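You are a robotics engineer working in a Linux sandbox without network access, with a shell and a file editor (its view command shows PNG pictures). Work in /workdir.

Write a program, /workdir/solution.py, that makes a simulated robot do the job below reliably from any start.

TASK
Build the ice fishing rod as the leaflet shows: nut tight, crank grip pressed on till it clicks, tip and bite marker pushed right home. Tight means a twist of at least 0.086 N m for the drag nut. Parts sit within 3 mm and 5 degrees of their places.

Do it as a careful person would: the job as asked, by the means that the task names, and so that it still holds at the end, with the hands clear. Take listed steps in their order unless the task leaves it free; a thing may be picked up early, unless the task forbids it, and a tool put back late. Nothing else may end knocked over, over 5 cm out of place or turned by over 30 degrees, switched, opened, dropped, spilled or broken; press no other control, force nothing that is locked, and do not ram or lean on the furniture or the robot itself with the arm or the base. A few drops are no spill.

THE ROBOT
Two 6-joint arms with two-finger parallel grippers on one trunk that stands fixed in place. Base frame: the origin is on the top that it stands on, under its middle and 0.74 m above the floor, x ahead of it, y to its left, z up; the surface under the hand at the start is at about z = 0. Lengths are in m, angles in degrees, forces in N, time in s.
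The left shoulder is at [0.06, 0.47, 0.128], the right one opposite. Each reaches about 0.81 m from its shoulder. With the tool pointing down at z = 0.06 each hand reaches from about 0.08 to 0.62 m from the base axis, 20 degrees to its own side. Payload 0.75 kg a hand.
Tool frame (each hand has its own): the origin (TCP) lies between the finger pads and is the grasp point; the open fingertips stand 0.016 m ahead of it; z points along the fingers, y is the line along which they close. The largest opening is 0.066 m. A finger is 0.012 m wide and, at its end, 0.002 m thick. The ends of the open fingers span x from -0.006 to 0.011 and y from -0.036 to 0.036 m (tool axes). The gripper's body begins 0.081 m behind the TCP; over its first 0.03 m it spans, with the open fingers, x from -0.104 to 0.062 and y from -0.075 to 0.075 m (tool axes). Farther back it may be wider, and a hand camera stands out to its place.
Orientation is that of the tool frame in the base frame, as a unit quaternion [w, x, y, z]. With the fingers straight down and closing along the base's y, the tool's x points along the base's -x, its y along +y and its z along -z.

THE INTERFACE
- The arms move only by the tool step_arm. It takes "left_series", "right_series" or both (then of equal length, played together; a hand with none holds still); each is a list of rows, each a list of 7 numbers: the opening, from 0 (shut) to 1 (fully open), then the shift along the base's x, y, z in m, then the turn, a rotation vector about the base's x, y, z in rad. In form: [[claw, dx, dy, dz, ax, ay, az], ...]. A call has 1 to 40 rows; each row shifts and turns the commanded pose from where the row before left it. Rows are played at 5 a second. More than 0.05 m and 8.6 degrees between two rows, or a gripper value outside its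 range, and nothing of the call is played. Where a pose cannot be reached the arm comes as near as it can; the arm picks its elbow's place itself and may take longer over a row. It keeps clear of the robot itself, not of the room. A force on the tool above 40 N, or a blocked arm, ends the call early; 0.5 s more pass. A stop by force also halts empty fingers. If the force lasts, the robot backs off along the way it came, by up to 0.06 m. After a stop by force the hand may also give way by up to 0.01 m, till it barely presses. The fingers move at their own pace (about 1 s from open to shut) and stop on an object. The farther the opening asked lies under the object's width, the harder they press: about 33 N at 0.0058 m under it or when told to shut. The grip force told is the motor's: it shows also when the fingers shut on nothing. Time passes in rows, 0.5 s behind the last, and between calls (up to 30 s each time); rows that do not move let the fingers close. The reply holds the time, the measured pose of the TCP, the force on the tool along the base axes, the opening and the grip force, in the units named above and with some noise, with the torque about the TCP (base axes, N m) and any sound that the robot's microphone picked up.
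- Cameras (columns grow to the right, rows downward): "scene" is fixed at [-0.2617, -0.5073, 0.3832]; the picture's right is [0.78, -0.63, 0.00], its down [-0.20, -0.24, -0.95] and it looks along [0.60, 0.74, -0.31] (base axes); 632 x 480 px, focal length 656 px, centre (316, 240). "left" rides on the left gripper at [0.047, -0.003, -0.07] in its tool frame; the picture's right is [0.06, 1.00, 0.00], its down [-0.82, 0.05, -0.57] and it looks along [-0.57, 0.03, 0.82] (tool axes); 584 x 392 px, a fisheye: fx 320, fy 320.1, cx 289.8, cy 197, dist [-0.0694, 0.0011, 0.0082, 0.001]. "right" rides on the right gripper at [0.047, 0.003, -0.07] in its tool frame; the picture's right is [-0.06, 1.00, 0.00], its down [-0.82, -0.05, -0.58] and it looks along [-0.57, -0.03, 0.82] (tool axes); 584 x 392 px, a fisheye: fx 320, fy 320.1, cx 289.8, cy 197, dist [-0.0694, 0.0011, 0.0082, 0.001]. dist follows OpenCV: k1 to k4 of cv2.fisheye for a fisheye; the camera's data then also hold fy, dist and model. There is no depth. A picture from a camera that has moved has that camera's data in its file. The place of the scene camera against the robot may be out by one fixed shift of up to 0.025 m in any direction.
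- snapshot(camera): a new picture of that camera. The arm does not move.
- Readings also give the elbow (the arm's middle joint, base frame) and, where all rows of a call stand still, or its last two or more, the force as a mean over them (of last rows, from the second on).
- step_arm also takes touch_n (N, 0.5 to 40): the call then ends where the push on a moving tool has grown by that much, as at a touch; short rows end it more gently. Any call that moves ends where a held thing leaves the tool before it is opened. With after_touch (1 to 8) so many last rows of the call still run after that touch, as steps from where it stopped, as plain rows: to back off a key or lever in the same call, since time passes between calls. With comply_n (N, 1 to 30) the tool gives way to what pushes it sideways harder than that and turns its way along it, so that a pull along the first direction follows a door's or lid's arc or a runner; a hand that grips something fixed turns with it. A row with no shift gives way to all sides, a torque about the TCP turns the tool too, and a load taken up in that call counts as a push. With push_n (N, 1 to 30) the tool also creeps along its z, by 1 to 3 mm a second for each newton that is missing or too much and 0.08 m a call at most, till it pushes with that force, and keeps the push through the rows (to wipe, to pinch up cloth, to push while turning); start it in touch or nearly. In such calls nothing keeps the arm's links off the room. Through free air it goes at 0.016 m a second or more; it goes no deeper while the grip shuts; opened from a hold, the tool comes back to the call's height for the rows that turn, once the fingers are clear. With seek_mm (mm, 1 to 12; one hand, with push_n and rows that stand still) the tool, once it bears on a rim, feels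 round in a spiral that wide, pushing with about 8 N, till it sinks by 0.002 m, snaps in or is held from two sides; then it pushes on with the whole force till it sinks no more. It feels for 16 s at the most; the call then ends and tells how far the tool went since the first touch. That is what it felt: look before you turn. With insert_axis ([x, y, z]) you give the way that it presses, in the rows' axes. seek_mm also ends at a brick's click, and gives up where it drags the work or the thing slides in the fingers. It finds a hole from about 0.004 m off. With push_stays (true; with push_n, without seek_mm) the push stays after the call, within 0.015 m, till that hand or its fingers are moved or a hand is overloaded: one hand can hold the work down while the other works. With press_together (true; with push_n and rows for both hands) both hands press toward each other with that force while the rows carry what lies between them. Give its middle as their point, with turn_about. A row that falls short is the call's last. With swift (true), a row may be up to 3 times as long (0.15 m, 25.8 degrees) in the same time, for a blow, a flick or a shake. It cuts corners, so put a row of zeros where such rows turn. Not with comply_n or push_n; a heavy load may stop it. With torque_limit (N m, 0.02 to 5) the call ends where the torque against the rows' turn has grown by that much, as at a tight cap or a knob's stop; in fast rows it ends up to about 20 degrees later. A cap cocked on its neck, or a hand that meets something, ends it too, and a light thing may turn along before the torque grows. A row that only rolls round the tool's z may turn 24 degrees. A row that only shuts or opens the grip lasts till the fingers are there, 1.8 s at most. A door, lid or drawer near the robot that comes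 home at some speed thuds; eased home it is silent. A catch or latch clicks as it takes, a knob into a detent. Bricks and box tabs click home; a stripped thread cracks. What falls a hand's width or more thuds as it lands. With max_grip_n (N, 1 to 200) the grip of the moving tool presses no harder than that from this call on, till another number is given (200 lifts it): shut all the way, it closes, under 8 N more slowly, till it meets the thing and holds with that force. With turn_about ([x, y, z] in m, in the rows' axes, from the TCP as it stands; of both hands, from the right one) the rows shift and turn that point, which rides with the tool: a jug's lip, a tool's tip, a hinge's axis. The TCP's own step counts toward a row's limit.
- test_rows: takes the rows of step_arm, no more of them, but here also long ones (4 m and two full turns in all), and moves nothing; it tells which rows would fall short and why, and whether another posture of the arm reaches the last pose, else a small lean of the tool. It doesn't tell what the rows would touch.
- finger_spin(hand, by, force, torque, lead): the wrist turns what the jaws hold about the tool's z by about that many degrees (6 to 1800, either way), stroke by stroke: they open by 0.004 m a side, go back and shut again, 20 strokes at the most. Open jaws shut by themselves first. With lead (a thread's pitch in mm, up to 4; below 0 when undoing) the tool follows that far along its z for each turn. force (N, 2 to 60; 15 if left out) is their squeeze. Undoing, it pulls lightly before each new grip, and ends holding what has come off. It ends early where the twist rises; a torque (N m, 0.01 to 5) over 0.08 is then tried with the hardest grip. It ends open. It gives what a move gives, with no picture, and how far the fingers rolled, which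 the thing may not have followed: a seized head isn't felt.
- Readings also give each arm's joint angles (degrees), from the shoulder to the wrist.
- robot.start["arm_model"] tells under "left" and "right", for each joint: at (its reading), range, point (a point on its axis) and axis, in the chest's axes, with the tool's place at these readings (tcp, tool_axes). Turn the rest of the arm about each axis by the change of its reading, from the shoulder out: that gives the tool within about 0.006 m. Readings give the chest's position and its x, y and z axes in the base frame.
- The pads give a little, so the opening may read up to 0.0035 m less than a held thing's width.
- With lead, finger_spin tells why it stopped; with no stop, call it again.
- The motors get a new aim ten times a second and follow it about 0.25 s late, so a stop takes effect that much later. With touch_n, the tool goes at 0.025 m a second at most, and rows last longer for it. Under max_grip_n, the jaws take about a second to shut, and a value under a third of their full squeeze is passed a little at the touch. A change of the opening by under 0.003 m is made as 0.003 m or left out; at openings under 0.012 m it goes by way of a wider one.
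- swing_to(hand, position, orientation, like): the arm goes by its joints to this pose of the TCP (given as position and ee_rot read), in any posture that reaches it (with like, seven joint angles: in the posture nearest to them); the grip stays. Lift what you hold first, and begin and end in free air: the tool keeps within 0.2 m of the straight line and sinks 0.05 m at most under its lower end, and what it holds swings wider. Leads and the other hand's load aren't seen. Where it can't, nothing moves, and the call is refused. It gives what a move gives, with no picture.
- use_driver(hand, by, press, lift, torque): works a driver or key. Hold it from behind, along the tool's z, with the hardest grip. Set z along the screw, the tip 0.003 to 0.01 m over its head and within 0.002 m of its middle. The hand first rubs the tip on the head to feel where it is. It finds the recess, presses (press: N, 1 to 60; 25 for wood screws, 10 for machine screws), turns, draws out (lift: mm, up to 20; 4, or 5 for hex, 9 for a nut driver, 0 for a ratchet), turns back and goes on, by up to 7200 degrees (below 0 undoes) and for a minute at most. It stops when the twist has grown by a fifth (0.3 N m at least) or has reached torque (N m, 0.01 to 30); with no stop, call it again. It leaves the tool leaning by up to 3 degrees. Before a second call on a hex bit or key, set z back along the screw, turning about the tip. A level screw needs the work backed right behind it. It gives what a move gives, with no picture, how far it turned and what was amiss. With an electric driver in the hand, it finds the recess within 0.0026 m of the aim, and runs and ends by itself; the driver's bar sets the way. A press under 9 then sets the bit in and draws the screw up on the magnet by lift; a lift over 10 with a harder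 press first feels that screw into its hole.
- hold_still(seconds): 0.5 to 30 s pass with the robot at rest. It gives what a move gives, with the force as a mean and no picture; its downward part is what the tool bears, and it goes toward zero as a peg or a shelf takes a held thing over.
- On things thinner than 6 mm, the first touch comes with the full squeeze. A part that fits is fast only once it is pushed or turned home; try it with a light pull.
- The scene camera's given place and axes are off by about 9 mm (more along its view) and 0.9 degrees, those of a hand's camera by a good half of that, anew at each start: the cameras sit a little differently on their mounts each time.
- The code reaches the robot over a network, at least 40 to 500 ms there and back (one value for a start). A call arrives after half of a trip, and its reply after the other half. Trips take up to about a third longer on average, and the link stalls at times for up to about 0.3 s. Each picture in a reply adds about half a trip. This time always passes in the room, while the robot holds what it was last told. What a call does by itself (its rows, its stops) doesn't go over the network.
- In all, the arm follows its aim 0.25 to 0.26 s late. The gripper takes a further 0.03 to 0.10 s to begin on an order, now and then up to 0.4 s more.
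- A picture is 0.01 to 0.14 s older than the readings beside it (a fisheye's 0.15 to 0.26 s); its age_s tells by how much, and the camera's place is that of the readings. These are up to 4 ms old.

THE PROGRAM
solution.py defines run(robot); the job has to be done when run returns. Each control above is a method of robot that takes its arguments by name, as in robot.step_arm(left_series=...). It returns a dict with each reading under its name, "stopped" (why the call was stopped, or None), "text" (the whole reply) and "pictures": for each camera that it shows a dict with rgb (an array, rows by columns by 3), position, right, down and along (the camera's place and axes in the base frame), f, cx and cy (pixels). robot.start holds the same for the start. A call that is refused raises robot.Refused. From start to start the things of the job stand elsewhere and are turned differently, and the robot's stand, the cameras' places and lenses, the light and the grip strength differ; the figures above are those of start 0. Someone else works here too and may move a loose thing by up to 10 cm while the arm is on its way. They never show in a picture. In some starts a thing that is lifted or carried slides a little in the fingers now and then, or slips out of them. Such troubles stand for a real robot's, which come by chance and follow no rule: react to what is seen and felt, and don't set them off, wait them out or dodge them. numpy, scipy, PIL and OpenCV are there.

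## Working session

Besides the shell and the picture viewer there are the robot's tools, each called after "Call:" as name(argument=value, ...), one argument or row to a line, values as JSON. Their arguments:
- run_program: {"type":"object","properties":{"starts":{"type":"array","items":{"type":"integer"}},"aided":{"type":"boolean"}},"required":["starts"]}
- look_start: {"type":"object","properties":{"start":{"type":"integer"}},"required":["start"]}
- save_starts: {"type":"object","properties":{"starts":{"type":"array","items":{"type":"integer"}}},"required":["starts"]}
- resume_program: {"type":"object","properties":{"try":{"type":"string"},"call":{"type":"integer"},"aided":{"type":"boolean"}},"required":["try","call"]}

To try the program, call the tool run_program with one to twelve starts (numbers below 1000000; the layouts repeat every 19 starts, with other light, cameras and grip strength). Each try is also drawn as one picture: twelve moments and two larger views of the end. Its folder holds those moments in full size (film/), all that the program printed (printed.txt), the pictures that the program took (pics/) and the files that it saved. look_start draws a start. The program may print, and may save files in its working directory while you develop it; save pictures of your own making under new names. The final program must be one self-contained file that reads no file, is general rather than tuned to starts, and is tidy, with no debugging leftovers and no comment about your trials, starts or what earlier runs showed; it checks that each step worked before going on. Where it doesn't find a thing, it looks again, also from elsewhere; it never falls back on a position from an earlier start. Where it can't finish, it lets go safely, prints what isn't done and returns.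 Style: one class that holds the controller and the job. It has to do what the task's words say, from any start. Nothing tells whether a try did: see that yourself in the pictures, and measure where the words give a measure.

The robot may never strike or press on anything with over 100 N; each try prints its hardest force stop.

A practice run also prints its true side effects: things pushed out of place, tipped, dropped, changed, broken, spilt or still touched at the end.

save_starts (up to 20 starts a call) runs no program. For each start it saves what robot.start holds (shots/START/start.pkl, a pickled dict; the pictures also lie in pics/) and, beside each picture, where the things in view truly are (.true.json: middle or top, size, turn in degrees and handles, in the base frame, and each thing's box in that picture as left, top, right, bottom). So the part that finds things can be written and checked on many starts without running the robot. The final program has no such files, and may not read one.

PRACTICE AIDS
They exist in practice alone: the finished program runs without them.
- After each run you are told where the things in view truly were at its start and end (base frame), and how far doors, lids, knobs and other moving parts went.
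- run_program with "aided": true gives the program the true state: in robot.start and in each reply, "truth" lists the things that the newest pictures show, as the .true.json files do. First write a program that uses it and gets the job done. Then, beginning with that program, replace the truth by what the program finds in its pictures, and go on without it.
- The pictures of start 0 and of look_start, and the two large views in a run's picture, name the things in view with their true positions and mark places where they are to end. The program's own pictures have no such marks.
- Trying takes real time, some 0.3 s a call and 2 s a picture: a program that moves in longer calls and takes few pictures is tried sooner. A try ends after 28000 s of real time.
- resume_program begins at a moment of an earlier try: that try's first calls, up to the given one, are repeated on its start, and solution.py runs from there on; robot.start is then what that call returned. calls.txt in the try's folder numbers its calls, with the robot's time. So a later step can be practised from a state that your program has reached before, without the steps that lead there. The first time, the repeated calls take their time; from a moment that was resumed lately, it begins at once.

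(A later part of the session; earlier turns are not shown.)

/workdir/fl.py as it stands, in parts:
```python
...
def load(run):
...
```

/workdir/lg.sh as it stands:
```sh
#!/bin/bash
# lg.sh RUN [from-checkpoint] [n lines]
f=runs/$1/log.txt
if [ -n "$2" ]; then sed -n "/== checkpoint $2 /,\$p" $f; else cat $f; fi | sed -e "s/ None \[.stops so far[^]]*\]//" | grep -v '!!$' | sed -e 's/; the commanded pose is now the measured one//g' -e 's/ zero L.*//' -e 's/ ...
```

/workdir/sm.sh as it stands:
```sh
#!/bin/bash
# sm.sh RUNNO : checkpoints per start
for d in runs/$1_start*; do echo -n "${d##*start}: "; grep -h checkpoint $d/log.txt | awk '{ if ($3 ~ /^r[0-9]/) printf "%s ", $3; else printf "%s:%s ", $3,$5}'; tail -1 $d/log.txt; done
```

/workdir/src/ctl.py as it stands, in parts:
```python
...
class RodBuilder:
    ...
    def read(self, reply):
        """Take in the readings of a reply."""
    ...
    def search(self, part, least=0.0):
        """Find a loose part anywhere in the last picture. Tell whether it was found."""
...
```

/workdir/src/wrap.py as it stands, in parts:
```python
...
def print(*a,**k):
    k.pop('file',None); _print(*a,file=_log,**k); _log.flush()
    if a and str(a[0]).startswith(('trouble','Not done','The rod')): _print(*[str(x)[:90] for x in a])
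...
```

```bash
cd /workdir && cp -r src src_ctx7 && ./sm.sh 032 && ./lg.sh 032_start16 tip 120 200
```

```text
12: handle:40 cork:89 spool:136 brass:176 nut:322 crank:432 tip:494 marker:572 calls 574 pictures 86 t 781.9 cpu 52
13: handle:41 cork:88 spool:136 r185 brass:196 nut:359 r396 crank:507 tip:576 r792 marker:919 calls 921 pictures 141 t 1226.8 cpu 120
14: handle:42 cork:89 spool:143 brass:203 nut:353 r389 crank:494 r568 tip:625 marker:766 calls 768 pictures 108 t 981.8 cpu 78
15: handle:53 cork:103 spool:151 brass:247 nut:434 crank:545 tip:614 r790 marker:881 calls 883 pictures 118 t 1268.2 cpu 83
16: handle:41 cork:92 spool:145 brass:240 nut:463 crank:547 tip:609 r880 r1078 r1308 r1549 marker:1658 calls 1660 pictures 234 t 1855.1 cpu 113
17: handle:43 cork:92 spool:146 brass:215 nut:388 r444 crank:558 tip:631 marker:702 calls 704 pictures 98 t 1058.6 cpu 68
18: handle:42 cork:104 spool:150 brass:193 nut:363 crank:453 tip:521 r696 marker:833 calls 835 pictures 111 t 1081.6 cpu 77
== checkpoint tip call 609 t 822.3
 [613] p86 track marker ok 0.92/1.00 s1 err [ 4.5 -3.8 -0. ] yaw -0.6
 [616] p87 track marker ok 0.90/1.00 s0 err [ 4.5 -3.7 -0. ] yaw -0.6
 [619] p88 track marker ok 0.88/1.00 s0 err [ 4.5 -3.7 -0. ] yaw -0.7
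 before grip marker [ 3.6 0.3 13.5]
 [623] jaws right 0 -> 10.0 force 31.2
 [626] p89 track marker ok 0.83/0.65 s0 err [ 3.5 -4. 0.2] yaw 0.4 in hand [ 3.4 -0. 13.4] axis [57.3 -0.1 -0.5]
 [631] p90 track handle ok 0.95/0.57 s0 err [ 3.8 -5.2 0. ] yaw 0.0
 [639] jaws left 0 -> 26.1 force 30.6
 [644] p91 track tip ok 0.95/0.33 s1 err [ 3.9 -4.3 -1.5] yaw -0.1 on handle [52.1 -0.5 10.7] axis [57.3 0.3 0.7] TRUE z [0.003, 0.023] tilt 21
 [647] p92 track tip ok 0.97/0.36 s1 err [ 4. -4.6 -0.9] yaw -0.3 on handle [52.2 -0.4 10.9] axis [57.3 0.2 0.9] TRUE z [0.003, 0.023] tilt 21
 [651] p93 track marker ok 0.87/0.66 s0 err [ 2.1 -4. -0.7] yaw -0.0 in hand [ 3.4 -0. 13.4] axis [57.3 -0.1 -0.8]
 [651] p93 track tip ok 0.93/0.88 s0 err [ 3. -5.3 -0.9] yaw -0.4 on handle [52.3 -0.4 11. ] axis [57.3 0.2 0.8] TRUE z [0.003, 0.023] tilt 21
 [656] p94 track marker ok 0.88/0.66 s0 err [ 2.6 -4.1 -0.2] yaw -0.4 in hand [ 3.4 -0. 13.4] axis [57.3 -0. -0.9]
 [656] p94 track tip ok 0.92/0.98 s0 err [ 3. -5.4 -0.9] yaw -0.5 on handle [52.3 -0.4 10.9] axis [57.3 0.1 1. ] TRUE z [0.003, 0.023] tilt 21
 feed bite marker left 15.5 at [ 1. 0.3 15.6] [0.6, -7.5, -8.7]
 [665] p95 track marker ok 0.86/0.66 s0 err [ 3.1 -4.4 -0.3] yaw -0.2 in hand [ 3.3 -0. 13.4] axis [57.3 -0. -1.1]
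 [665] p95 track tip ok 0.91/0.99 s0 err [ 3.8 -6.5 -0.8] yaw -0.2 on handle [52.3 -0.4 10.9] axis [57.3 0.1 1. ] TRUE z [0.003, 0.023] tilt 21
 feed bite marker left 15.3 at [ 1. 1.1 15.3] [5.2, -6.5, -4.2]
 [675] p96 track marker ok 0.88/0.66 s0 err [ 2.9 -3.8 0. ] yaw -0.2 in hand [ 3.3 -0. 13.4] axis [57.3 -0. -1.1]
 [675] p96 track tip ok 0.91/1.00 s0 err [ 3.5 -6.5 -0.8] yaw -0.4 on handle [52.4 -0.4 10.9] axis [57.3 0.1 1.1] TRUE z [0.003, 0.023] tilt 21
 feed bite marker left 15.2 at [ 1.2 0.8 15.4] [-8.3, -18.1, 2.3]
 [686] p97 track marker ok 0.87/0.66 s0 err [ 2.7 -3.8 -1. ] yaw 0.2 in hand [ 3.3 -0. 13.5] axis [57.3 -0. -1.3]
 [686] p97 track tip ok 0.92/1.00 s0 err [ 3.7 -6.4 -0.7] yaw -0.4 on handle [52.4 -0.3 10.9] axis [57.3 0.1 1.1] TRUE z [0.003, 0.023] tilt 20
 feed bite marker left 11.5 at [ 1.8 0.6 11.6] [-6.9, -17.1, 0.2]
 [697] p98 track marker ok 0.88/0.66 s0 err [ 2.5 -4.4 -1. ] yaw -0.3 in hand [ 3.3 -0. 13.4] axis [57.3 -0. -1.2]
 [697] p98 track tip ok 0.90/1.00 s0 err [ 3.4 -6.2 -0.8] yaw -0.5 on handle [52.4 -0.3 10.8] axis [57.3 0.1 1.1] TRUE z [0.003, 0.023] tilt 18
 feed bite marker left 15.7 at [ 1.1 0.2 15.8] [-4.4, -19.7, 4.5]
 [704] p99 track marker ok 0.88/0.66 s0 err [ 2.5 -3.6 -0.6] yaw -0.0 in hand [ 3.3 -0. 13.5] axis [57.3 -0. -1.2]
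 [704] p99 track tip ok 0.91/1.00 s0 err [ 3.7 -6.1 -0.8] yaw -0.4 on handle [52.4 -0.3 10.8] axis [57.3 0.1 1.2] TRUE z [0.003, 0.023] tilt 18
 feed bite marker left -0.8 at [-0. 0.4 -0.8] [-3.3, -9.3, 4.1]
 push 6 -2.4 [2.1, -1.8, -1.5] [3.8, 2.3, -0.3]
 push 11 -8.2 [-0.5, -2.4, -3.4] [-0.7, 1.5, -0.2]
 [722] p100 track tip ok 0.97/0.35 s0 err [ 3. -6.9 0.5] yaw 0.1 on handle [52.4 -0.4 10.7] axis [57.3 0.1 1.3] TRUE z [0.003, 0.023] tilt 18
 [725] p101 track tip ok 0.98/0.38 s0 err [ 2.9 -6.6 0.6] yaw -0.2 on handle [52.4 -0.3 10.8] axis [57.3 0.1 1.3] TRUE z [0.003, 0.023] tilt 18
 [729] p102 track marker ok 0.87/0.66 s0 err [ 2.6 -4.2 -0.6] yaw -0.2 in hand [ 3.3 -0. 13.4] axis [57.3 -0. -0.9]
 [729] p102 track tip ok 0.92/0.96 s0 err [ 3. -7.1 0.5] yaw -0.2 on handle [52.4 -0.3 10.7] axis [57.3 0.1 1.2] TRUE z [0.003, 0.023] tilt 18
 [733] p103 track marker ok 0.87/0.66 s0 err [ 2.8 -3.8 -0.1] yaw -0.1 in hand [ 3.3 -0. 13.4] axis [57.3 -0. -0.8]
 [733] p103 track tip ok 0.93/1.00 s1 err [ 3.2 -7.2 0.4] yaw -0.2 on handle [52.4 -0.3 10.7] axis [57.3 0.1 1.2] TRUE z [0.003, 0.023] tilt 18
 feed bite marker left 13.7 at [ 0.3 0.2 13.8] [3.3, -2.6, -5.6]
 [745] p104 track marker ok 0.87/0.66 s0 err [ 2.5 -3.6 0.2] yaw 0.3 in hand [ 3.3 -0. 13.4] axis [57.3 -0. -0.6]
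 [745] p104 track tip ok 0.93/0.99 s0 err [ 3.3 -7.4 0.4] yaw -0.2 on handle [52.4 -0.3 10.7] axis [57.3 0.1 1.2] TRUE z [0.003, 0.023] tilt 18
 [750] p105 track marker ok 0.87/0.66 s0 err [ 2.4 -3.6 0.5] yaw -0.2 in hand [ 3.3 -0. 13.4] axis [57.3 -0. -0.6]
 [750] p105 track tip ok 0.93/0.98 s0 err [ 3.2 -7.2 0.4] yaw -0.3 on handle [52.4 -0.3 10.8] axis [57.3 0.1 1.2] TRUE z [0.003, 0.023] tilt 18
 feed bite marker left -0.1 at [ 0.1 0.1 -0.1] [-4.0, -9.2, 3.9]
 push 6 -1.9 [2.5, -1.8, 0.0] [3.8, 2.0, -0.5]
 push 11 -8.4 [1.6, 0.3, -1.7] [-0.5, 1.7, -0.4]
 [768] p106 track tip ok 0.96/0.34 s0 err [ 3.4 -7.4 0.1] yaw 0.3 on handle [52.4 -0.3 10.7] axis [57.3 0.1 1.3] TRUE z [0.003, 0.023] tilt 17
 [771] p107 track tip ok 0.96/0.38 s0 err [ 3.4 -7.4 0.2] yaw 0.0 on handle [52.4 -0.3 10.8] axis [57.3 0.1 1.2] TRUE z [0.003, 0.023] tilt 17
 [775] p108 track marker ok 0.85/0.66 s0 err [ 2.2 -4.3 -0.2] yaw -0.2 in hand [ 3.3 -0. 13.4] axis [57.3 -0. 0.1]
 [775] p108 track tip ok 0.93/0.94 s0 err [ 3.2 -7.4 0.2] yaw -0.0 on handle [52.4 -0.3 10.8] axis [57.3 0.1 1.2] TRUE z [0.003, 0.023] tilt 17
 [783] p109 track marker ok 0.85/0.66 s0 err [ 3. -3.6 -0.4] yaw -0.1 in hand [ 3.3 -0. 13.4] axis [57.3 0. 0.3]
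 [783] p109 track tip ok 0.93/0.96 s0 err [ 3.4 -7.2 0.2] yaw -0.1 on handle [52.4 -0.3 10.8] axis [57.3 0.1 1.2] TRUE z [0.003, 0.023] tilt 17
 feed bite marker left 14.3 at [ 0.3 0.7 14.4] [-7.0, -12.4, 1.3]
 [794] p110 track marker ok 0.86/0.65 s0 err [ 3.1 -3.8 -0.6] yaw -0.4 in hand [ 3.4 -0. 13.5] axis [57.3 0. 0.8]
 [794] p110 track tip ok 0.94/0.96 s0 err [ 2.9 -7.1 0.1] yaw -0.3 on handle [52.4 -0.3 10.8] axis [57.3 0.1 1.2] TRUE z [0.003, 0.023] tilt 17
 feed bite marker left 14.3 at [ 0.6 0.8 14.3] [4.5, -4.9, -6.1]
 [802] p111 track marker ok 0.84/0.65 s0 err [ 2.9 -3.6 -0.8] yaw -0.3 in hand [ 3.3 -0. 13.5] axis [57.3 0. 0.6]
 [802] p111 track tip ok 0.94/0.96 s0 err [ 3.3 -6.8 0.1] yaw -0.1 on handle [52.4 -0.3 10.8] axis [57.3 0.1 1.2] TRUE z [0.003, 0.023] tilt 18
 feed bite marker left 14.3 at [ 1.7 0.8 14.4] [-8.0, -15.1, 3.5]
 [812] p112 track marker ok 0.85/0.66 s0 err [ 2.6 -3.8 -0.5] yaw -0.1 in hand [ 3.3 -0. 13.5] axis [57.3 0. 0.6]
 [812] p112 track tip ok 0.93/0.97 s0 err [ 3.2 -6. 0.1] yaw -0.2 on handle [52.4 -0.3 10.8] axis [57.3 0.1 1.2] TRUE z [0.003, 0.023] tilt 18
 feed bite marker left 15.3 at [ 0.8 1.6 15.4] [-5.3, -14.1, 4.8]
 [822] p113 track marker ok 0.87/0.65 s0 err [ 2.4 -3.7 -0.5] yaw -0.1 in hand [ 3.3 -0. 13.5] axis [57.3 0. 0.9]
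 [822] p113 track tip ok 0.93/0.94 s0 err [ 3.5 -6.3 0.1] yaw -0.1 on handle [52.4 -0.3 10.8] axis [57.3 0.1 1.2] TRUE z [0.003, 0.023] tilt 18
 feed bite marker left 14.6 at [ 0.6 0.7 14.7] [-2.8, -12.6, -6.5]
 [832] p114 track marker ok 0.87/0.65 s0 err [ 2.6 -4.1 -0.1] yaw 0.4 in hand [ 3.3 -0. 13.6] axis [57.3 0. 1.1]
 [832] p114 track tip ok 0.93/0.97 s0 err [ 3.7 -6.6 0.1] yaw -0.1 on handle [52.4 -0.3 10.8] axis [57.3 0.1 1.2] TRUE z [0.003, 0.023] tilt 18
 feed bite marker left -2.0 at [-0.1 0.8 -2.1] [-2.1, -7.7, 2.4]
 push 6 -3.2 [1.1, -1.2, -0.9] [0.1, 4.0, -0.1]
 push 11 -8.9 [-0.5, -1.1, -3.9] [-0.2, 2.2, -0.2]
 [851] p115 track tip ok 0.94/0.35 s0 err [ 3.4 -5.9 1.3] yaw 0.3 on handle [52.4 -0.3 10.8] axis [57.3 0.1 1.2] TRUE z [0.002, 0.023] tilt 18
 [854] p116 track tip ok 0.98/0.38 s0 err [ 3.2 -5.9 1.2] yaw -0.0 on handle [52.4 -0.3 10.8] axis [57.3 0.1 1.2] TRUE z [0.002, 0.023] tilt 18
 [858] p117 track marker ok 0.86/0.65 s0 err [ 2.8 -4.1 -1.1] yaw 0.1 in hand [ 3.3 -0. 13.5] axis [57.3 0. 1. ]
 [858] p117 track tip ok 0.94/0.82 s0 err [ 3.2 -6.5 1.2] yaw -0.1 on handle [52.4 -0.3 10.8] axis [57.3 0. 1.1] TRUE z [0.002, 0.023] tilt 18
 [864] p118 track marker ok 0.87/0.65 s0 err [ 2.9 -3.6 -0.5] yaw -0.5 in hand [ 3.3 -0. 13.5] axis [57.3 0.1 1. ]
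 [864] p118 track tip ok 0.95/0.91 s0 err [ 3.2 -6.1 1.2] yaw -0.1 on handle [52.4 -0.3 10.8] axis [57.3 0. 1.1] TRUE z [0.002, 0.023] tilt 18
 feed bite marker left -0.2 at [ 0.3 0.5 -0.3] [-5.1, -10.0, 1.2]
 [875] jaws right 16 -> 16.0 force 0.1
 [878] p119 track tip ok 0.93/1.00 s0 err [ 3.1 -5.9 1.2] yaw -0.1 on handle [52.3 -0.3 10.9] axis [57.3 0. 1. ] TRUE z [0.002, 0.023] tilt 19
 [879] jaws left 42 -> 42.1 force 0.1
trouble: the bite marker is not home
== checkpoint r880 call 880 t 1072.4
 [887] p120 track handle ok 0.79/0.94 s1 err [ 4. -4.2 0. ] yaw 0.0
 [892] p121 track tip ok 0.98/0.26 s0 err [ 2.8 -3.5 -1.3] yaw -0.1 on handle [52.3 -0.3 10.9] axis [57.3 0. 1. ] TRUE z [0.003, 0.023] tilt 18
 [896] p122 track tip ok 0.96/0.88 s0 err [ 3. -3.3 -1.2] yaw -0.1 on handle [52.3 -0.3 10.9] axis [57.3 0. 1. ] TRUE z [0.003, 0.023] tilt 18
 [899] p123 track marker ok 0.97/0.89 s2 err [ 2.8 -3.9 -2.5] yaw -0.2
 [902] p124 track marker ok 0.94/1.00 s1 err [ 2.9 -3.4 -2.4] yaw -0.2
 [905] p125 track marker ok 0.94/1.00 s0 err [ 3.1 -3.7 -1.7] yaw -0.1
 [909] p126 track marker ok 0.91/1.00 s1 err [ 3. -3.6 -1.3] yaw -0.2
 before grip marker [ 2.9 -0.6 12. ]
 [913] jaws right 0 -> 9.9 force 31.0
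 [916] p127 track marker ok 0.86/0.66 s0 err [ 2.6 -3.9 -0.8] yaw -0.0 in hand [ 2.9 -0. 12.1] axis [57.3 0.1 -0.5]
 [921] p128 track handle ok 0.92/0.70 s0 err [ 3.8 -4.2 0. ] yaw 0.1
 [925] jaws left 0 -> 26.1 force 31.4
 [930] p129 track tip ok 0.95/0.35 s1 err [ 3.7 -4.6 -0.9] yaw -0.0 on handle [52.3 -0.3 10.9] axis [57.3 0.1 1.2] TRUE z [0.003, 0.023] tilt 18
 [933] p130 track tip ok 0.98/0.35 s0 err [ 3.7 -4.7 -0.7] yaw -0.2 on handle [52.4 -0.2 11. ] axis [57.3 0. 1.2] TRUE z [0.003, 0.023] tilt 18
 [937] p131 track marker ok 0.87/0.66 s0 err [ 2.9 -3.7 -0.7] yaw -0.1 in hand [ 2.9 -0. 12. ] axis [57.3 0.1 -0.7]
 [937] p131 track tip ok 0.93/0.86 s0 err [ 3.7 -5.3 -0.6] yaw -0.2 on handle [52.4 -0.2 11. ] axis [57.3 -0. 1.2] TRUE z [0.003, 0.023] tilt 18
 [942] p132 track marker ok 0.88/0.66 s0 err [ 3.2 -3.2 -1. ] yaw 0.1 in hand [ 2.9 -0. 12. ] axis [57.3 0.1 -0.7]
 [942] p132 track tip ok 0.92/0.98 s0 err [ 3.8 -5.1 -0.7] yaw -0.3 on handle [52.4 -0.2 10.9] axis [57.3 -0. 1.3] TRUE z [0.003, 0.023] tilt 18
 feed bite marker left 12.2 at [ 1.3 0.1 12.3] [3.0, -3.2, -6.6]
 [959] p133 track marker ok 0.88/0.66 s0 err [ 3.2 -3.4 -0.7] yaw 0.1 in hand [ 3. -0. 11.9] axis [57.3 0.1 -0.7]
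 [959] p133 track tip ok 0.92/0.91 s0 err [ 3.7 -5.5 -1.6] yaw -0.4 on handle [52.5 -0.2 11. ] axis [57.3 -0. 1.3] TRUE z [0.004, 0.023] tilt 23
 feed bite marker left 16.0 at [ 0.9 -0.2 16.1] [-8.0, -18.5, 0.8]
 [968] p134 track marker ok 0.87/0.66 s0 err [ 3.1 -3.4 -0.8] yaw -0.7 in hand [ 3. -0. 11.9] axis [57.3 0.1 -0.9]
 [968] p134 track tip ok 0.91/0.97 s0 err [ 3.9 -5.7 -0.5] yaw -0.4 on handle [52.5 -0.2 11. ] axis [57.3 -0.1 1.3] TRUE z [0.003, 0.023] tilt 23
 feed bite marker left -0.2 at [ 0.1 0.7 -0.2] [-3.5, -10.8, 4.2]
 push 6 -3.3 [1.7, 0.0, 1.3] [1.9, 3.0, -1.1]
 push 11 -8.1 [-3.1, -7.1, -1.5] [-1.6, 3.6, -1.6]
 [990] p135 track tip ok 0.95/0.37 s0 err [ 3.4 -5.2 1.8] yaw 0.4 on handle [52.5 -0.2 11. ] axis [57.3 -0. 1.3] TRUE z [0.002, 0.024] tilt 28
 [993] p136 track tip ok 0.98/0.36 s0 err [ 3.3 -5. 1.7] yaw 0.2 on handle [52.4 -0.2 11. ] axis [57.3 -0. 1.2] TRUE z [0.002, 0.024] tilt 28
 [997] p137 track marker ok 0.86/0.65 s0 err [ 2.8 -3.5 -0.4] yaw 0.3 in hand [ 3. -0. 11.9] axis [57.3 0.1 -0.4]
 [997] p137 track tip ok 0.94/0.89 s1 err [ 4.5 -5.8 1.6] yaw -0.7 on handle [52.4 -0.2 11. ] axis [57.3 -0. 1.1] TRUE z [0.002, 0.024] tilt 28
 [1001] p138 track marker ok 0.87/0.65 s0 err [ 3.6 -2.7 -0.6] yaw -0.4 in hand [ 3. 0. 11.9] axis [57.3 0.2 -0.4]
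 [1001] p138 track tip ok 0.93/0.96 s1 err [ 4.7 -5.6 1.6] yaw -0.7 on handle [52.4 -0.2 10.9] axis [57.3 -0.1 1.2] TRUE z [0.002, 0.024] tilt 28
 feed bite marker left -0.6 at [-0.1 0.3 -0.5] [-5.4, -9.8, 0.4]
 push 6 -1.5 [-0.2, -2.2, -3.2] [0.4, 1.2, -2.7]
 push 11 -7.5 [-0.9, -1.8, -2.4] [0.1, 3.5, -1.9]
 [1020] p139 track tip ok 0.94/0.38 s0 err [ 3.6 -5.5 4.8] yaw 0.5 on handle [52.4 -0.2 11. ] axis [57.3 -0.1 1. ] TRUE z [0.001, 0.024] tilt 28
```

```bash
cd /workdir && cat > mst.py <<'EOF'
import sys,re,glob,numpy as np
for d in sorted(sum([glob.glob(f'runs/{r}_start*') for r in sys.argv[1:]],[])):
    t=open(d+'/log.txt').read()
    if '== checkpoint tip' not in t: continue
    t=t[t.index('== checkpoint tip'):]
    out=[];mz=[];ez=[]
    for l in t.split('\n'):
        v=[np.array(x.split(),float) for x in re.findall(r'\[([-\d\. ]+ [-\d\. ]+)\]',l)]
        if 'track marker ok' in l and 'in hand' in l and 'err' in l: mz.append(v[0][2])
        if 'track tip ok' in l and 'on handle' in l: ez.append((v[-2][2],v[-2][2]+200*v[-1][2]/57.3))
        if 'feed bite' in l: out.append('%s(%.1f)'%(l.split()[4],ez[-1][1]))
        if l.strip().startswith('push'): 
            if out[-1].startswith('P'): out.pop()
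            out.append('P'+l.split()[2])
        if 'trouble' in l: out.append('|')
    print(d[5:],'mz %.1f'%np.mean(mz[1:]),'z0 %.1f'%ez[2][0],' '.join(out)[:420])
EOF
python mst.py 028 029 030 031 032
```

```text
029_start2 mz -0.1 z0 12.5 17.5(16.5) 17.6(16.5) 16.8(16.5) 12.4(16.5) 0.4(15.5) P-1.7
029_start5 mz -1.1 z0 12.7 12.3(15.1) -1.6(15.1) P-1.5
030_start0 mz -0.3 z0 13.1 16.7(16.7) 16.9(16.7) 16.0(16.7) 15.5(16.7) 15.6(17.0) 11.6(17.0) -1.8(17.0) P-2.4
030_start7 mz -0.3 z0 13.3 16.4(16.0) -1.2(16.0) P-1.4
030_start8 mz 0.5 z0 12.1 13.0(14.7) -1.0(14.7) P-1.1
031_start1 mz -0.3 z0 12.8 17.2(15.5) -0.6(15.5) P-0.6
031_start10 mz -0.3 z0 12.8 16.4(16.5) 16.4(16.5) -0.0(16.5) P-5.7 | P-6.0 | P-9.7 | P-11.2 | P-13.6 | P-15.6 |
031_start11 mz -0.5 z0 14.2 11.3(16.1) -0.1(16.1) P-3.2
031_start3 mz -0.2 z0 12.5 17.1(16.8) -0.9(16.8) P-1.1
031_start9 mz -0.2 z0 13.1 12.6(15.6) -0.5(15.6) P-1.4
032_start12 mz 1.1 z0 12.7 13.3(16.0) -1.2(16.4) P-1.3
032_start13 mz -1.0 z0 12.1 16.1(15.8) 16.2(15.8) 16.1(15.8) 15.6(15.6) 15.3(15.6) -0.2(15.8) P-4.1 -0.6(14.9) P-8.9 0.1(13.7) P-4.2 0.3(12.1) | 17.5(13.6) 16.8(13.5) 17.1(13.5) -0.0(13.8) P-0.7
032_start14 mz -0.1 z0 11.7 11.9(15.2) 12.0(15.3) 16.3(15.7) 11.8(16.0) 16.1(16.1) 16.1(16.0) -0.1(16.0) P-1.7
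032_start15 mz 0.4 z0 11.7 16.2(20.1) -0.3(20.2) P-10.1 -0.2(16.9) P-8.6 -1.1(13.3) P-8.7 0.1(10.1) | 0.2(12.2) P0.1
032_start16 mz -0.5 z0 11.0 15.5(14.4) 15.3(14.4) 15.2(14.7) 11.5(14.7) 15.7(14.6) -0.8(15.0) P-8.2 13.7(14.9) -0.1(15.0) P-8.4 14.3(15.0) 14.3(15.0) 14.3(15.0) 15.3(15.0) 14.6(15.0) -2.0(15.0) P-8.9 -0.2(14.6) | 12.2(15.4) 16.0(15.5) -0.2(15.5) P-8.1 -0.6(15.1) P-7.5 -1.3(13.8) P-8.3 0.0(12.4) | 12.9(14.5) 16.1(14.7) 15.9(14.7) 15.9(14.7) 15.4(15.1) 0.4(15.3) P-4.1 0.0(15.0) P-6.3 -0.2(14.7) P-6.1 -0.4(13.9) | 15.9(14.6) 15.8(14.6) 15.6(14.7) 
032_start17 mz -1.1 z0 10.8 0.0(13.0) P-0.6
032_start18 mz -0.0 z0 14.5 15.9(17.8) -0.1(17.8) P-6.4 0.4(16.3) P-7.4 -0.5(15.4) P-6.0 0.6(14.8) | 12.8(14.9) 12.6(15.2) 12.1(15.4) -0.8(15.3) P-1.9
```

```bash
cd /workdir && cat src/geo.py src/fit.py src/kin.py && python sh.py 032_start16 91 92 94 119 -s 584 -b 0,0,584,392
```

```text
from types import SimpleNamespace as Record

import cv2
import numpy as np
from scipy.ndimage import percentile_filter
from scipy.spatial import ConvexHull
from scipy.spatial.transform import Rotation

MM, DEG = 0.001, np.pi / 180
UP = np.array([0.0, 0.0, 1.0])


# ---------------------------------------------------------------- geometry

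def turn(vector):
    return Rotation.from_rotvec(vector).as_matrix()


def turn_vector(matrix):
    return Rotation.from_matrix(matrix).as_rotvec()


def rot_x(angle):
    c, s = np.cos(angle), np.sin(angle)
    return np.array([[1, 0, 0], [0, c, -s], [0, s, c]])


def rot_y(angle):
    c, s = np.cos(angle), np.sin(angle)
    return np.array([[c, 0, s], [0, 1, 0], [-s, 0, c]])


def rot_z(angle):
    c, s = np.cos(angle), np.sin(angle)
    return np.array([[c, -s, 0], [s, c, 0], [0, 0, 1]])


def pose(rotation=np.eye(3), position=(0, 0, 0)):
    frame = np.eye(4)
    frame[:3, :3], frame[:3, 3] = rotation, position
    return frame


def offset(x=0.0, y=0.0, z=0.0):
    return pose(position=(x, y, z))


def inverse(frame):
    return pose(frame[:3, :3].T, -frame[:3, :3].T @ frame[:3, 3])


def carry(frame, points):
    return np.asarray(points) @ frame[:3, :3].T + frame[:3, 3]


def unit(vectors):
    return vectors / (np.linalg.norm(vectors, axis=-1, keepdims=True) + 1e-12)


def heading(vector):
    return np.arctan2(vector[1], vector[0])


def wrap(angle):
    return (angle + np.pi) % (2 * np.pi) - np.pi


def swing(start, end):
    """The shortest rotation that takes one direction to another."""
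    normal = np.cross(start, end)
    return turn(unit(normal) * np.arctan2(np.linalg.norm(normal), np.dot(start, end)))


# ---------------------------------------------------------------- seeing

def tones(rgb):
    """Log brightness, and log red and blue against green."""
    logs = np.log(np.maximum(rgb, 0) + 0.06)
    return np.stack([logs.mean(-1), logs[..., 0] - logs[..., 1], logs[..., 2] - logs[..., 1]], -1)


def unlike(colour, tone):
    """How far tones lie from a colour of the palette, in its spreads; in shade colours are warmer and vary more."""
    usual, spread = PALETTE[colour]
    light = (tone[..., :1] - usual[0]) * (colour != 'black')
    return np.linalg.norm((tone - usual - light * SHADING) / spread / (1 - np.minimum(light, 0) * (0, 0.7, 0.7)), axis=-1)


def borders_on(colour, own, beyond):
    """How well two tones pass for that colour and for something else next to it, from 0 to 1."""
    near = unlike(colour, own)
    if colour == 'white':
        stands_out = np.clip(0.7 + (own - beyond)[..., 0] / 0.15, 0.6, 1)
    else:
        stands_out = np.clip(0.15 + (unlike(colour, beyond) - near) / 0.8, 0.05, 1)
    return np.exp(-0.5 * np.maximum(near - 2, 0) ** 2) * stands_out


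def make_view(picture, frame):
    """A picture with its camera, its colours balanced on the table top."""
    rgb = cv2.GaussianBlur(picture['rgb'].astype(np.float32) / 255, (0, 0), 0.6)
    some = rgb[::3, ::3].reshape(-1, 3)
    light, red, blue = tones(some).T
    plain = (light > np.percentile(light, 95) - 0.55) & (red < 0.22) & (red > -0.1) & (blue > -0.3)
    white = np.median(some[plain] if plain.sum() > 100 else some, axis=0)
    view = Record(rgb=rgb / white, pose=frame, dist=picture['dist'], centre=np.array([picture['cx'], picture['cy']]),
                  focal=np.array([picture['f'], picture['fy']]), maps={})
    rows, columns = np.indices(rgb.shape[:2])
    inside = np.hypot(columns - view.centre[0], rows - view.centre[1]) < 0.95 * view.focal[0]
    view.free = np.pad(inside[3:-3, 3:-3], 3).astype(np.float32)
    view.depth = 9 * view.free
    return view


def clearness(marks, inner, outer, step):
    """How much like their colour borders the marks look, from the colours on either side and the step between."""
    fits, known = np.ones(inner.shape[:2]), np.isin(marks.inside, [*PALETTE, 'end'])
    sides = tones(inner), tones(outer)
    for colour in PALETTE:
        for rows, (own, beyond) in ((marks.inside == colour, sides), ((marks.outside == colour) & ~known, sides[::-1])):
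            if rows.any():
                fits[rows] = borders_on(colour, own[rows], beyond[rows])
    slope = np.linalg.norm(step @ CONTRAST, axis=-1) / np.sqrt((inner + outer).mean(-1) / 2 + 0.15)
    return fits * slope ** 2 / (slope ** 2 + FAINT ** 2), slope


def find_borders(view, marks, reach):
    """Look along each mark's normal for its colour border: how far out it lies, and how clear it is."""
    steps = np.arange(-reach - 3, reach + 3.01, 0.5)
    line = marks.pixels[:, None] + steps[:, None] * marks.normals[:, None]
    aside = (marks.normals[:, ::-1] * (1, -1))[:, None]
    colours = sum(sample(view.rgb, line + k * aside) for k in (-1, 0, 1)) / 3
    clear, slope = clearness(marks, (colours[:, :-12] + colours[:, 2:-10]) / 2, (colours[:, 10:-2] + colours[:, 12:]) / 2,
                             colours[:, 7:-5] - colours[:, 5:-7])
    peak = np.zeros(slope.shape, bool)
    peak[:, 1:-1] = (slope[:, 1:-1] >= slope[:, :-2]) & (slope[:, 1:-1] > slope[:, 2:])
    clear *= peak
    best = np.argmax(clear * np.sqrt(slope) / (1 + 0.5 * (steps[6:-6] / reach) ** 2), 1).clip(1, slope.shape[1] - 2)
    rows = np.arange(len(best))
    before, at, after = (slope[rows, best + k] for k in (-1, 0, 1))
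    between = np.clip((before - after) / (2 * (before - 2 * at + after) - 1e-9), -1, 1)
    return steps[6:-6][best] + 0.5 * between, clear[rows, best]


def pixel_slopes(view, marks, frame, centre):
    """How far each mark moves along its normal with a shift of the part and a turn about the centre."""
    points = carry(frame, marks.points)
    moved = np.stack([to_pixels(view, points + 1e-6 * e) for e in np.eye(3)], 1) - to_pixels(view, points)[:, None]
    slopes = np.sum(moved * marks.normals[:, None], -1) / 1e-6
    return np.c_[slopes, np.cross(points - centre, slopes)]


def change(frame, step, centre):
    """The frame turned about the centre and shifted."""
    rotation = turn(step[3:])
    return pose(rotation, centre + step[:3] - rotation @ centre) @ frame


def difference(frame, other, middle):
    """The shift of the part's middle and the turn that lead from the other frame to this one."""
    return np.r_[carry(frame, middle) - carry(other, middle), turn_vector(frame[:3, :3] @ other[:3, :3].T)]


def fit(view, part, frame, prior, firmness, others=(), reaches=(8, 5, 3, 2, 2)):
    """Move a part's frame till its outline lies on the picture's borders, held by a prior of that information."""
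    for reach in reaches:
        marks = outline(view, part.solids, frame, others)
        if len(marks.points) < 12:
            return Record(frame=frame, score=0.0)
        gaps, clear = find_borders(view, marks, reach)
        centre = carry(frame, part.middle)
        slopes = pixel_slopes(view, marks, frame, centre)
        drift, step = difference(frame, prior, part.middle), np.zeros(6)
        for width in np.geomspace(reach, max(0.25 * reach, 0.7), 5):
            weights = clear / (1 + ((gaps - slopes @ step) / width) ** 2) ** 2 / (0.6 + 0.35 * reach) ** 2
            information = slopes.T @ (weights[:, None] * slopes)
            step = np.linalg.solve(information + firmness, slopes.T @ (weights * gaps) - firmness @ drift)
        frame = change(frame, step, centre)
    support = clear * np.exp(-0.5 * (gaps - slopes @ step) ** 2)
    seen = len(gaps) / len(marks.wanted)
    return Record(frame=frame, score=support.mean() * min(seen / 0.25, 1), seen=seen, information=information,
                  pull=firmness @ (drift + step), marks=marks, support=support)


def firm(shift, tilt, spin, axis=UP, rise=None):
    """The information of a prior from its spreads: across and along an axis, against and about it."""
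    along = np.outer(axis, axis)
    information = np.zeros((6, 6))
    information[:3, :3] = (np.eye(3) - along) / shift ** 2 + along / (rise or shift) ** 2
    information[3:, 3:] = (np.eye(3) - along) / tilt ** 2 + along / spin ** 2
    return information


# ---------------------------------------------------------------- the arms' kinematics

UPPER_ARM, FOREARM, WRIST_TO_TCP = 0.3059, 0.3, 0.1997
JOINT_LOW = np.array([-170, -88, 14, -170, 14, -167]) * DEG
JOINT_HIGH = np.array([170, 78, 160, 170, 120, 166]) * DEG
STIFFNESS = np.array([140, 400, 550, 60, 250, 16])
LEAST_RETURN = np.array([0.025, 0.07, 0.05, 0.08, 0.08, 0.3]) * DEG
ZERO_SPREAD = np.array([1.0, 0.7, 0.8, 2.5, 2.0, 2.5]) * DEG
SAG_SPREAD = np.array([0.15, 0.2, 0.2, 0.3, 0.3, 0.3]) * DEG


def forward(shoulder, joints):
    upper = rot_z(joints[0]) @ rot_y(joints[1])
    fore = upper @ rot_y(joints[2])
    tool = fore @ rot_z(joints[3]) @ rot_y(joints[4]) @ rot_z(joints[5])
    return pose(tool, shoulder + UPPER_ARM * upper[:, 2] + FOREARM * fore[:, 2] + WRIST_TO_TCP * tool[:, 2])


def backward(shoulder, tool):
    """The joint angles for a tool pose, with the elbow up."""
    wrist = tool[:3, 3] - WRIST_TO_TCP * tool[:3, 2] - shoulder
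    bend = np.arccos(np.clip((wrist @ wrist - UPPER_ARM ** 2 - FOREARM ** 2) / (2 * UPPER_ARM * FOREARM), -1, 1))
    lift = np.arctan2(np.hypot(*wrist[:2]), wrist[2]) - np.arctan2(FOREARM * np.sin(bend), UPPER_ARM + FOREARM * np.cos(bend))
    rest = (rot_z(heading(wrist)) @ rot_y(lift + bend)).T @ tool[:3, :3]
    return np.array([heading(wrist), lift, bend, np.arctan2(rest[1, 2], rest[0, 2]),
                     np.arccos(np.clip(rest[2, 2], -1, 1)), np.arctan2(rest[2, 1], -rest[2, 0])])


def jacobian(shoulder, joints, point):
    """How a point that rides with the tool shifts, and how the tool turns, with each joint."""
    tool = forward(shoulder, joints)
    local = carry(inverse(tool), point)
    return np.array([difference(forward(shoulder, joints + 1e-5 * e), tool, local) for e in np.eye(6)]).T / 1e-5


def slack(joints):
    """How far the joints stay from their limits."""
    return min((joints - JOINT_LOW).min(), (JOINT_HIGH - joints).min())


def friction(joints):
    """How far each joint trails its aim when it moves."""
    reach = UPPER_ARM * np.sin(joints[1]) + FOREARM * np.sin(joints[1] + joints[2])
    return np.array([0.17, 0.28 + 1.85 * reach, 0.5, 0.1, 0.24, 0.2]) * DEG


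def straight(shoulder, start, goal, step):
    """Joint angles along a straight line between two tool poses, turning as the joints would."""
    first, last = backward(shoulder, start), backward(shoulder, goal)
    count = int(max(np.linalg.norm(goal[:3, 3] - start[:3, 3]) / step, np.abs(last - first).max() / (8 * DEG))) + 1
    path = []
    for share in np.arange(1, count + 1) / count:
        even = first + share * (last - first)
        joints = backward(shoulder, pose(forward(shoulder, even)[:3, :3], start[:3, 3] + share * (goal - start)[:3, 3]))
        path.append(joints if slack(joints) > -4 * DEG and np.abs(joints - even).max() < 50 * DEG else even)
    return path
```

View /tmp/a.png

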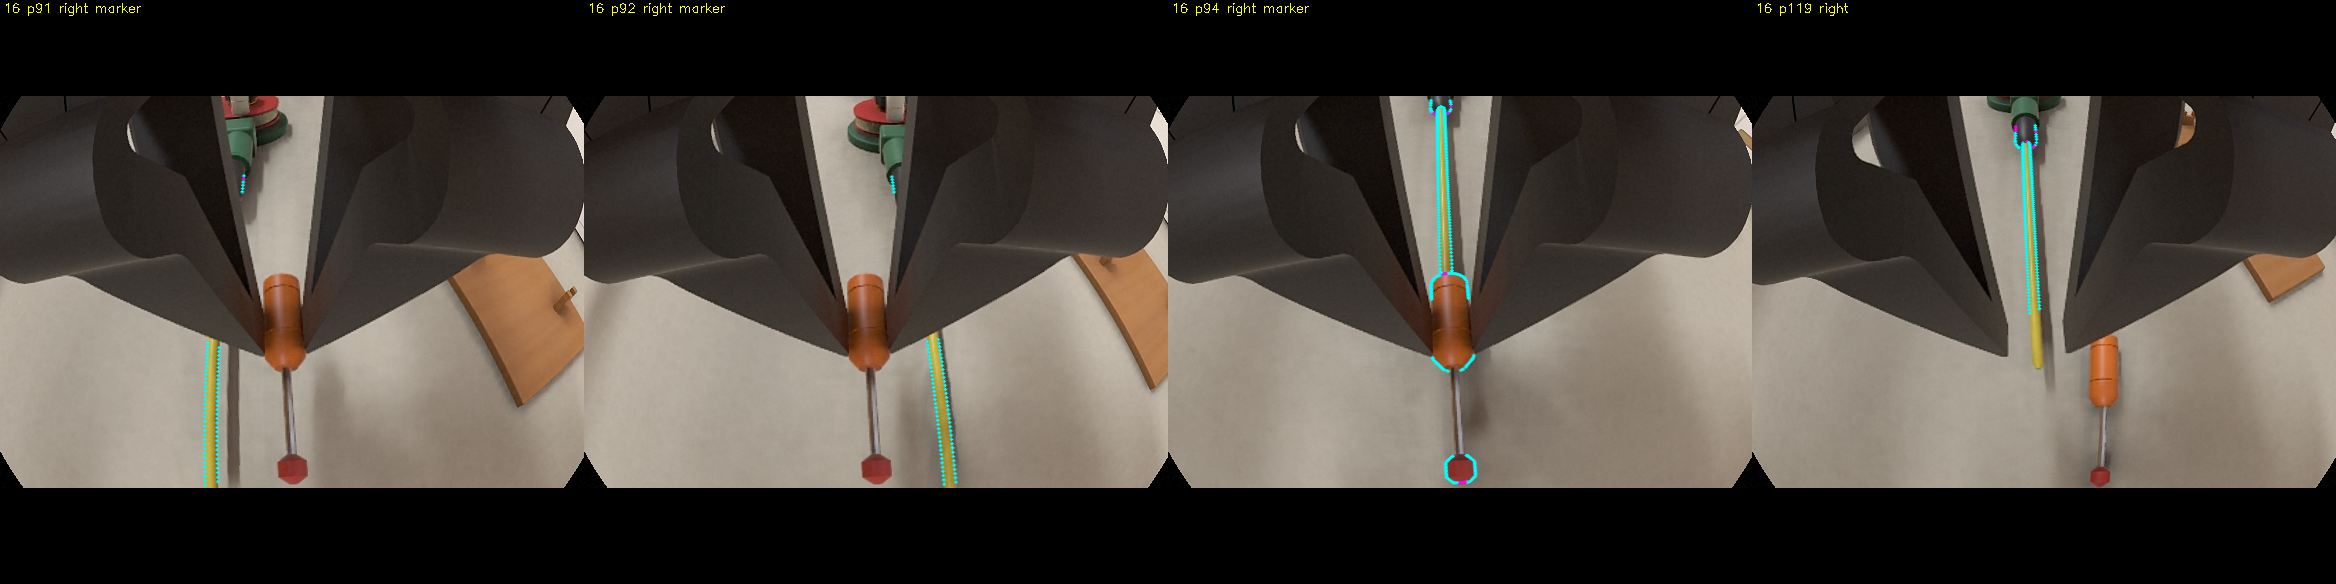

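```bash
cd /workdir && cat > mst2.py <<'EOF'
import sys,re,glob,pickle,numpy as np
for d in sorted(sum([glob.glob(f'runs/{r}_start*') for r in sys.argv[1:]],[])):
    t=open(d+'/log.txt').read()
    if '== checkpoint tip' in t: t=t[t.index('== checkpoint tip'):]
    out=[];last=None
    for l in t.split('\n'):
        m=re.search(r'\] p(\d+) track',l)
        if m: last=int(m.group(1))
        if 'feed bite' in l:
            s=pickle.load(open(d+'/p%03d.pkl'%last,'rb')); T=s['truth']; F=s['frames']
            end=(F['tip']@[0,0,.2,1])[2]*1e3; mk=(F['marker']@[0,0,.029,1])[2]*1e3
            tm=T['bite marker']; tt=T['yellow rod tip']
            out.append('%s(e%.1f m%.1f/%d t%d)'%(l.split()[4],end,mk,tm['centre'][2]*1e3+.5,tt['centre'][2]*1e3+.5))
        if l.strip().startswith('push') and out: 
            if out[-1].startswith('P'): out.pop()
            out.append('P'+l.split()[2])
        if 'trouble' in l: break
    print(d[5:],' '.join(out[:8]))
print(tt,tm)
EOF
python mst2.py 031 032
```

```text
031_start1 17.2(e16.3 m16.3/16 t13) -0.6(e16.3 m16.3/16 t13) P-0.6
031_start10 16.4(e17.0 m16.8/17 t14) 16.4(e17.0 m16.8/17 t14) -0.0(e17.0 m16.8/17 t14) P-5.7
031_start11 11.3(e15.8 m15.9/16 t14) -0.1(e15.8 m15.9/16 t14) P-3.2
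031_start12 
031_start3 17.1(e17.2 m17.7/17 t14) -0.9(e17.2 m17.7/17 t14) P-1.1
031_start9 12.6(e15.7 m16.3/16 t13) -0.5(e15.7 m16.3/16 t13) P-1.4
032_start12 13.3(e16.9 m17.0/16 t14) -1.2(e17.1 m18.9/17 t14) P-1.3
032_start13 16.1(e16.3 m17.0/17 t13) 16.2(e16.2 m16.5/17 t13) 16.1(e16.2 m18.1/19 t13) 15.6(e16.2 m15.1/16 t13) 15.3(e16.2 m16.3/17 t13) -0.2(e16.2 m18.6/19 t13) P-4.1 -0.6(e18.3 m19.0/19 t13)
032_start14 11.9(e15.4 m16.6/16 t13) 12.0(e15.6 m16.4/16 t14) 16.3(e15.7 m16.9/17 t14) 11.8(e16.1 m15.1/15 t14) 16.1(e16.2 m16.4/16 t14) 16.1(e16.3 m17.5/17 t14) -0.1(e16.3 m15.7/15 t13) P-1.7
032_start15 16.2(e20.2 m21.6/21 t14) -0.3(e20.0 m19.9/20 t14) P-10.1 -0.2(e23.4 m25.3/24 t12) P-8.6 -1.1(e23.8 m24.2/22 t12) P-8.7 0.1(e28.2 m28.6/26 t12)
032_start16 15.5(e14.9 m15.1/15 t13) 15.3(e15.5 m16.9/17 t13) 15.2(e15.6 m16.2/16 t13) 11.5(e15.8 m18.2/19 t13) 15.7(e16.0 m16.3/17 t13) -0.8(e16.0 m17.7/18 t13) P-8.2 13.7(e17.8 m18.3/18 t13)
032_start17 0.0(e14.2 m14.7/15 t14) P-0.6
032_start18 15.9(e17.4 m17.6/17 t14) -0.1(e17.7 m18.4/18 t13) P-6.4 0.4(e18.6 m19.4/18 t12) P-7.4 -0.5(e18.8 m19.7/19 t12) P-6.0 0.6(e18.5 m18.6/17 t12)
{'name': 'yellow rod tip', 'centre': [0.188, -0.154, 0.012], 'size': [0.2, 0.014, 0.014], 'yaw': -96.0, 'tilt': 24, 'foot_top_z': [0.001, 0.023]} {'name': 'bite marker', 'centre': [0.174, -0.288, 0.017], 'size': [0.058, 0.011, 0.011], 'yaw': -96.0, 'tilt': 20, 'foot_top_z': [0.01, 0.024]}
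```

```bash
cd /workdir && ./lg.sh 032_start14 crank 62 190 | tail -56
```

```text
 [519] p78 track tip ok 0.88/0.34 s0 err [ 4.3 3. -0.1] yaw 1.5 in hand [ 3.1 -0. 8.5] axis [57.3 0.2 0.2]
 [524] p79 track handle ok 0.93/0.63 s1 err [ 3.2 -0.6 0. ] yaw 0.6
 [529] jaws left 0 -> 25.8 force 33.0
 [534] p80 track tip ok 0.82/0.34 s1 err [ 5.5 -2.3 -1.2] yaw 0.3 in hand [ 3.2 -0.1 8.2] axis [57.3 0.2 -0.5]
 [534] p80 track handle ok 0.82/0.72 s1 err [ 3.6 -1.3 0. ] yaw 0.4
 [540] p81 track tip ok 0.76/0.34 s0 err [ 5.4 -0.6 0.5] yaw 0.2 in hand [ 3.2 -0.1 8. ] axis [57.3 0.2 -0.5]
 [540] p81 track handle ok 0.82/0.64 s2 err [ 4.3 -1.6 0.1] yaw 0.5
 feed tip left 0.2 at [ 0.6 -0.2 0.2] [-4.7, -13.1, 1.9]
 push 6 -1.3 [1.8, 1.1, -1.7] [0.9, 4.7, -0.5]
 push 11 -1.3 [1.6, -5.1, -1.6] [5.9, 7.3, -2.2]
 push 16 -1.6 [-0.2, -15.4, -2.9] [6.9, 13.5, -0.1]
 [563] jaws right 18 -> 18.5 force 0.0
 [566] p82 track handle ok 0.86/0.70 s3 err [ 4.5 -1.1 0. ] yaw 1.0
 [567] jaws left 42 -> 42.0 force 0.2
trouble: the tip is not home
== checkpoint r568 call 568 t 767.2
 [575] p83 track handle ok 0.76/0.79 s0 err [ 4.2 -0.4 0. ] yaw 1.1
 [580] p84 track handle ok 0.84/0.49 s0 err [3.9 0.1 0. ] yaw 1.0
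 [580] p84 track tip ok 0.97/1.00 s0 err [ 4.2 -1.9 -0.6] yaw 1.0 on handle [54.7 0.1 12.5] axis [57.3 0. -0.2] TRUE z [0.003, 0.024] tilt 36
 [585] p85 track handle ok 0.92/0.72 s1 err [ 3.8 -0.2 -0. ] yaw 1.0
 [589] jaws left 0 -> 25.8 force 32.9
 [597] p86 track handle ok 0.83/1.00 s1 err [ 3.3 -0.8 -0. ] yaw 0.9
 [597] p86 track tip ok 0.92/0.35 s2 err [ 4.6 -0.8 -0.8] yaw 1.1 on handle [54.1 -0.1 12.8] axis [57.3 0.2 -0.1] TRUE z [0.003, 0.024] tilt 36
 [608] p87 track handle ok 0.81/0.90 s1 err [ 3.3 -0.4 -0. ] yaw 0.9
 [608] p87 track tip ok 0.83/0.35 s1 err [ 4.6 -0.6 -0.5] yaw 1.1 on handle [53.9 -0.1 12.7] axis [57.3 0.2 0.2] TRUE z [0.003, 0.024] tilt 36
 [614] p88 track handle ok 0.80/0.88 s1 err [ 3.5 -0.3 -0. ] yaw 0.9
 [614] p88 track tip ok 0.77/0.39 s1 err [ 4.7 -0.5 0.1] yaw 1.0 on handle [53.9 -0.1 13. ] axis [57.3 0.3 0.3] TRUE z [0.003, 0.024] tilt 36
 before grip tip [ 3.6 -0.3 11. ]
 [615] jaws right 0 -> 12.4 force 32.9
 push 6 0.5 [0.9, -3.3, 0.4] [0.1, 8.1, 2.4]
 push 11 0.3 [0.5, -5.6, -0.5] [2.5, 15.5, 4.1]
 push 16 0.3 [1.3, -11.8, 0.0] [4.8, 15.5, 2.6]
 [620] jaws right 18 -> 18.5 force 0.1
 [623] p89 track handle ok 0.79/0.71 s3 err [ 3.8 -0.2 -0.4] yaw 0.5
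 [623] p89 track tip ok 0.88/0.35 s0 err [ 5.1 -0.8 -1.2] yaw 0.6 on handle [53.4 -0.5 11.7] axis [57.3 0.3 1. ] TRUE z [0.003, 0.024] tilt 37
 [624] jaws left 42 -> 42.0 force 0.1
 TRUE tip ([0.199, -0.146, 0.013], [0.003, 0.024], 'yaw', -96.0, 'tilt', 37)
== checkpoint tip call 625 t 840.6
 [629] p90 track marker ok 0.89/1.00 s0 err [4.7 3.8 0.1] yaw 0.8
 [632] p91 track marker ok 0.88/1.00 s0 err [4.6 3.7 0.1] yaw 0.7
 [636] p92 track marker ok 0.85/1.00 s2 err [4.5 3.7 0.1] yaw 0.6
 before grip marker [ 2.6 0.6 12.8]
 [638] jaws right 0 -> 10.1 force 33.0
 [641] p93 track marker ok 0.84/0.64 s0 err [4. 3.7 0.2] yaw 0.7 in hand [ 2.9 0. 12.3] axis [57.3 0.1 -0.3]
 [646] p94 track handle ok 0.93/0.71 s1 err [ 4.4 -0.7 0. ] yaw 1.3
 [650] jaws left 0 -> 26.0 force 33.1
 [655] p95 track tip ok 0.95/0.37 s0 err [ 4.5 -1.3 -0.2] yaw 0.9 on handle [53.4 -0.5 11.6] axis [57.3 0.3 1.3] TRUE z [0.003, 0.024] tilt 36
 [658] p96 track tip ok 0.97/0.37 s0 err [ 4.4 -1.2 -0.3] yaw 0.8 on handle [53.4 -0.5 11.8] axis [57.3 0.2 1. ] TRUE z [0.003, 0.024] tilt 36
 [662] p97 track marker ok 0.88/0.63 s0 err [ 6. -1. -1.1] yaw 0.5 in hand [ 2.9 -0. 12.3] axis [57.3 0.1 -0.5]
 [662] p97 track tip ok 0.90/0.94 s1 err [ 3.4 -1.5 -0.5] yaw 0.7 on handle [53.4 -0.5 11.7] axis [57.3 0.2 1. ] TRUE z [0.003, 0.024] tilt 36
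 [667] p98 track marker ok 0.88/0.63 s0 err [ 6.3 -0. 0.2] yaw 0.9 in hand [ 2.9 -0. 12.3] axis [57.3 0.1 -0.6]
 [667] p98 track tip ok 0.91/0.94 s0 err [ 3.4 -1.6 -0.4] yaw 0.7 on handle [53.4 -0.5 11.7] axis [57.3 0.2 1. ] TRUE z [0.003, 0.024] tilt 36
 feed bite marker left 11.9 at [ 1.9 0.1 12. ] [-1.7, -9.9, -9.9]
 [678] p99 track marker ok 0.87/0.63 s0 err [6. 0.4 0.2] yaw 0.4 in hand [ 2.9 -0. 12.3] axis [57.3 0.1 -0.5]
 [678] p99 track tip ok 0.91/0.99 s0 err [ 3.8 -1.8 -1.4] yaw 0.8 on handle [53.4 -0.4 11.7] axis [57.3 0.1 1. ] TRUE z [0.003, 0.024] tilt 36
 [684] p100 track marker ok 0.89/0.64 s0 err [ 5.5 -0.3 0.1] yaw 0.7 in hand [ 2.9 -0. 12.3] axis [57.3 0.1 -0.6]
```

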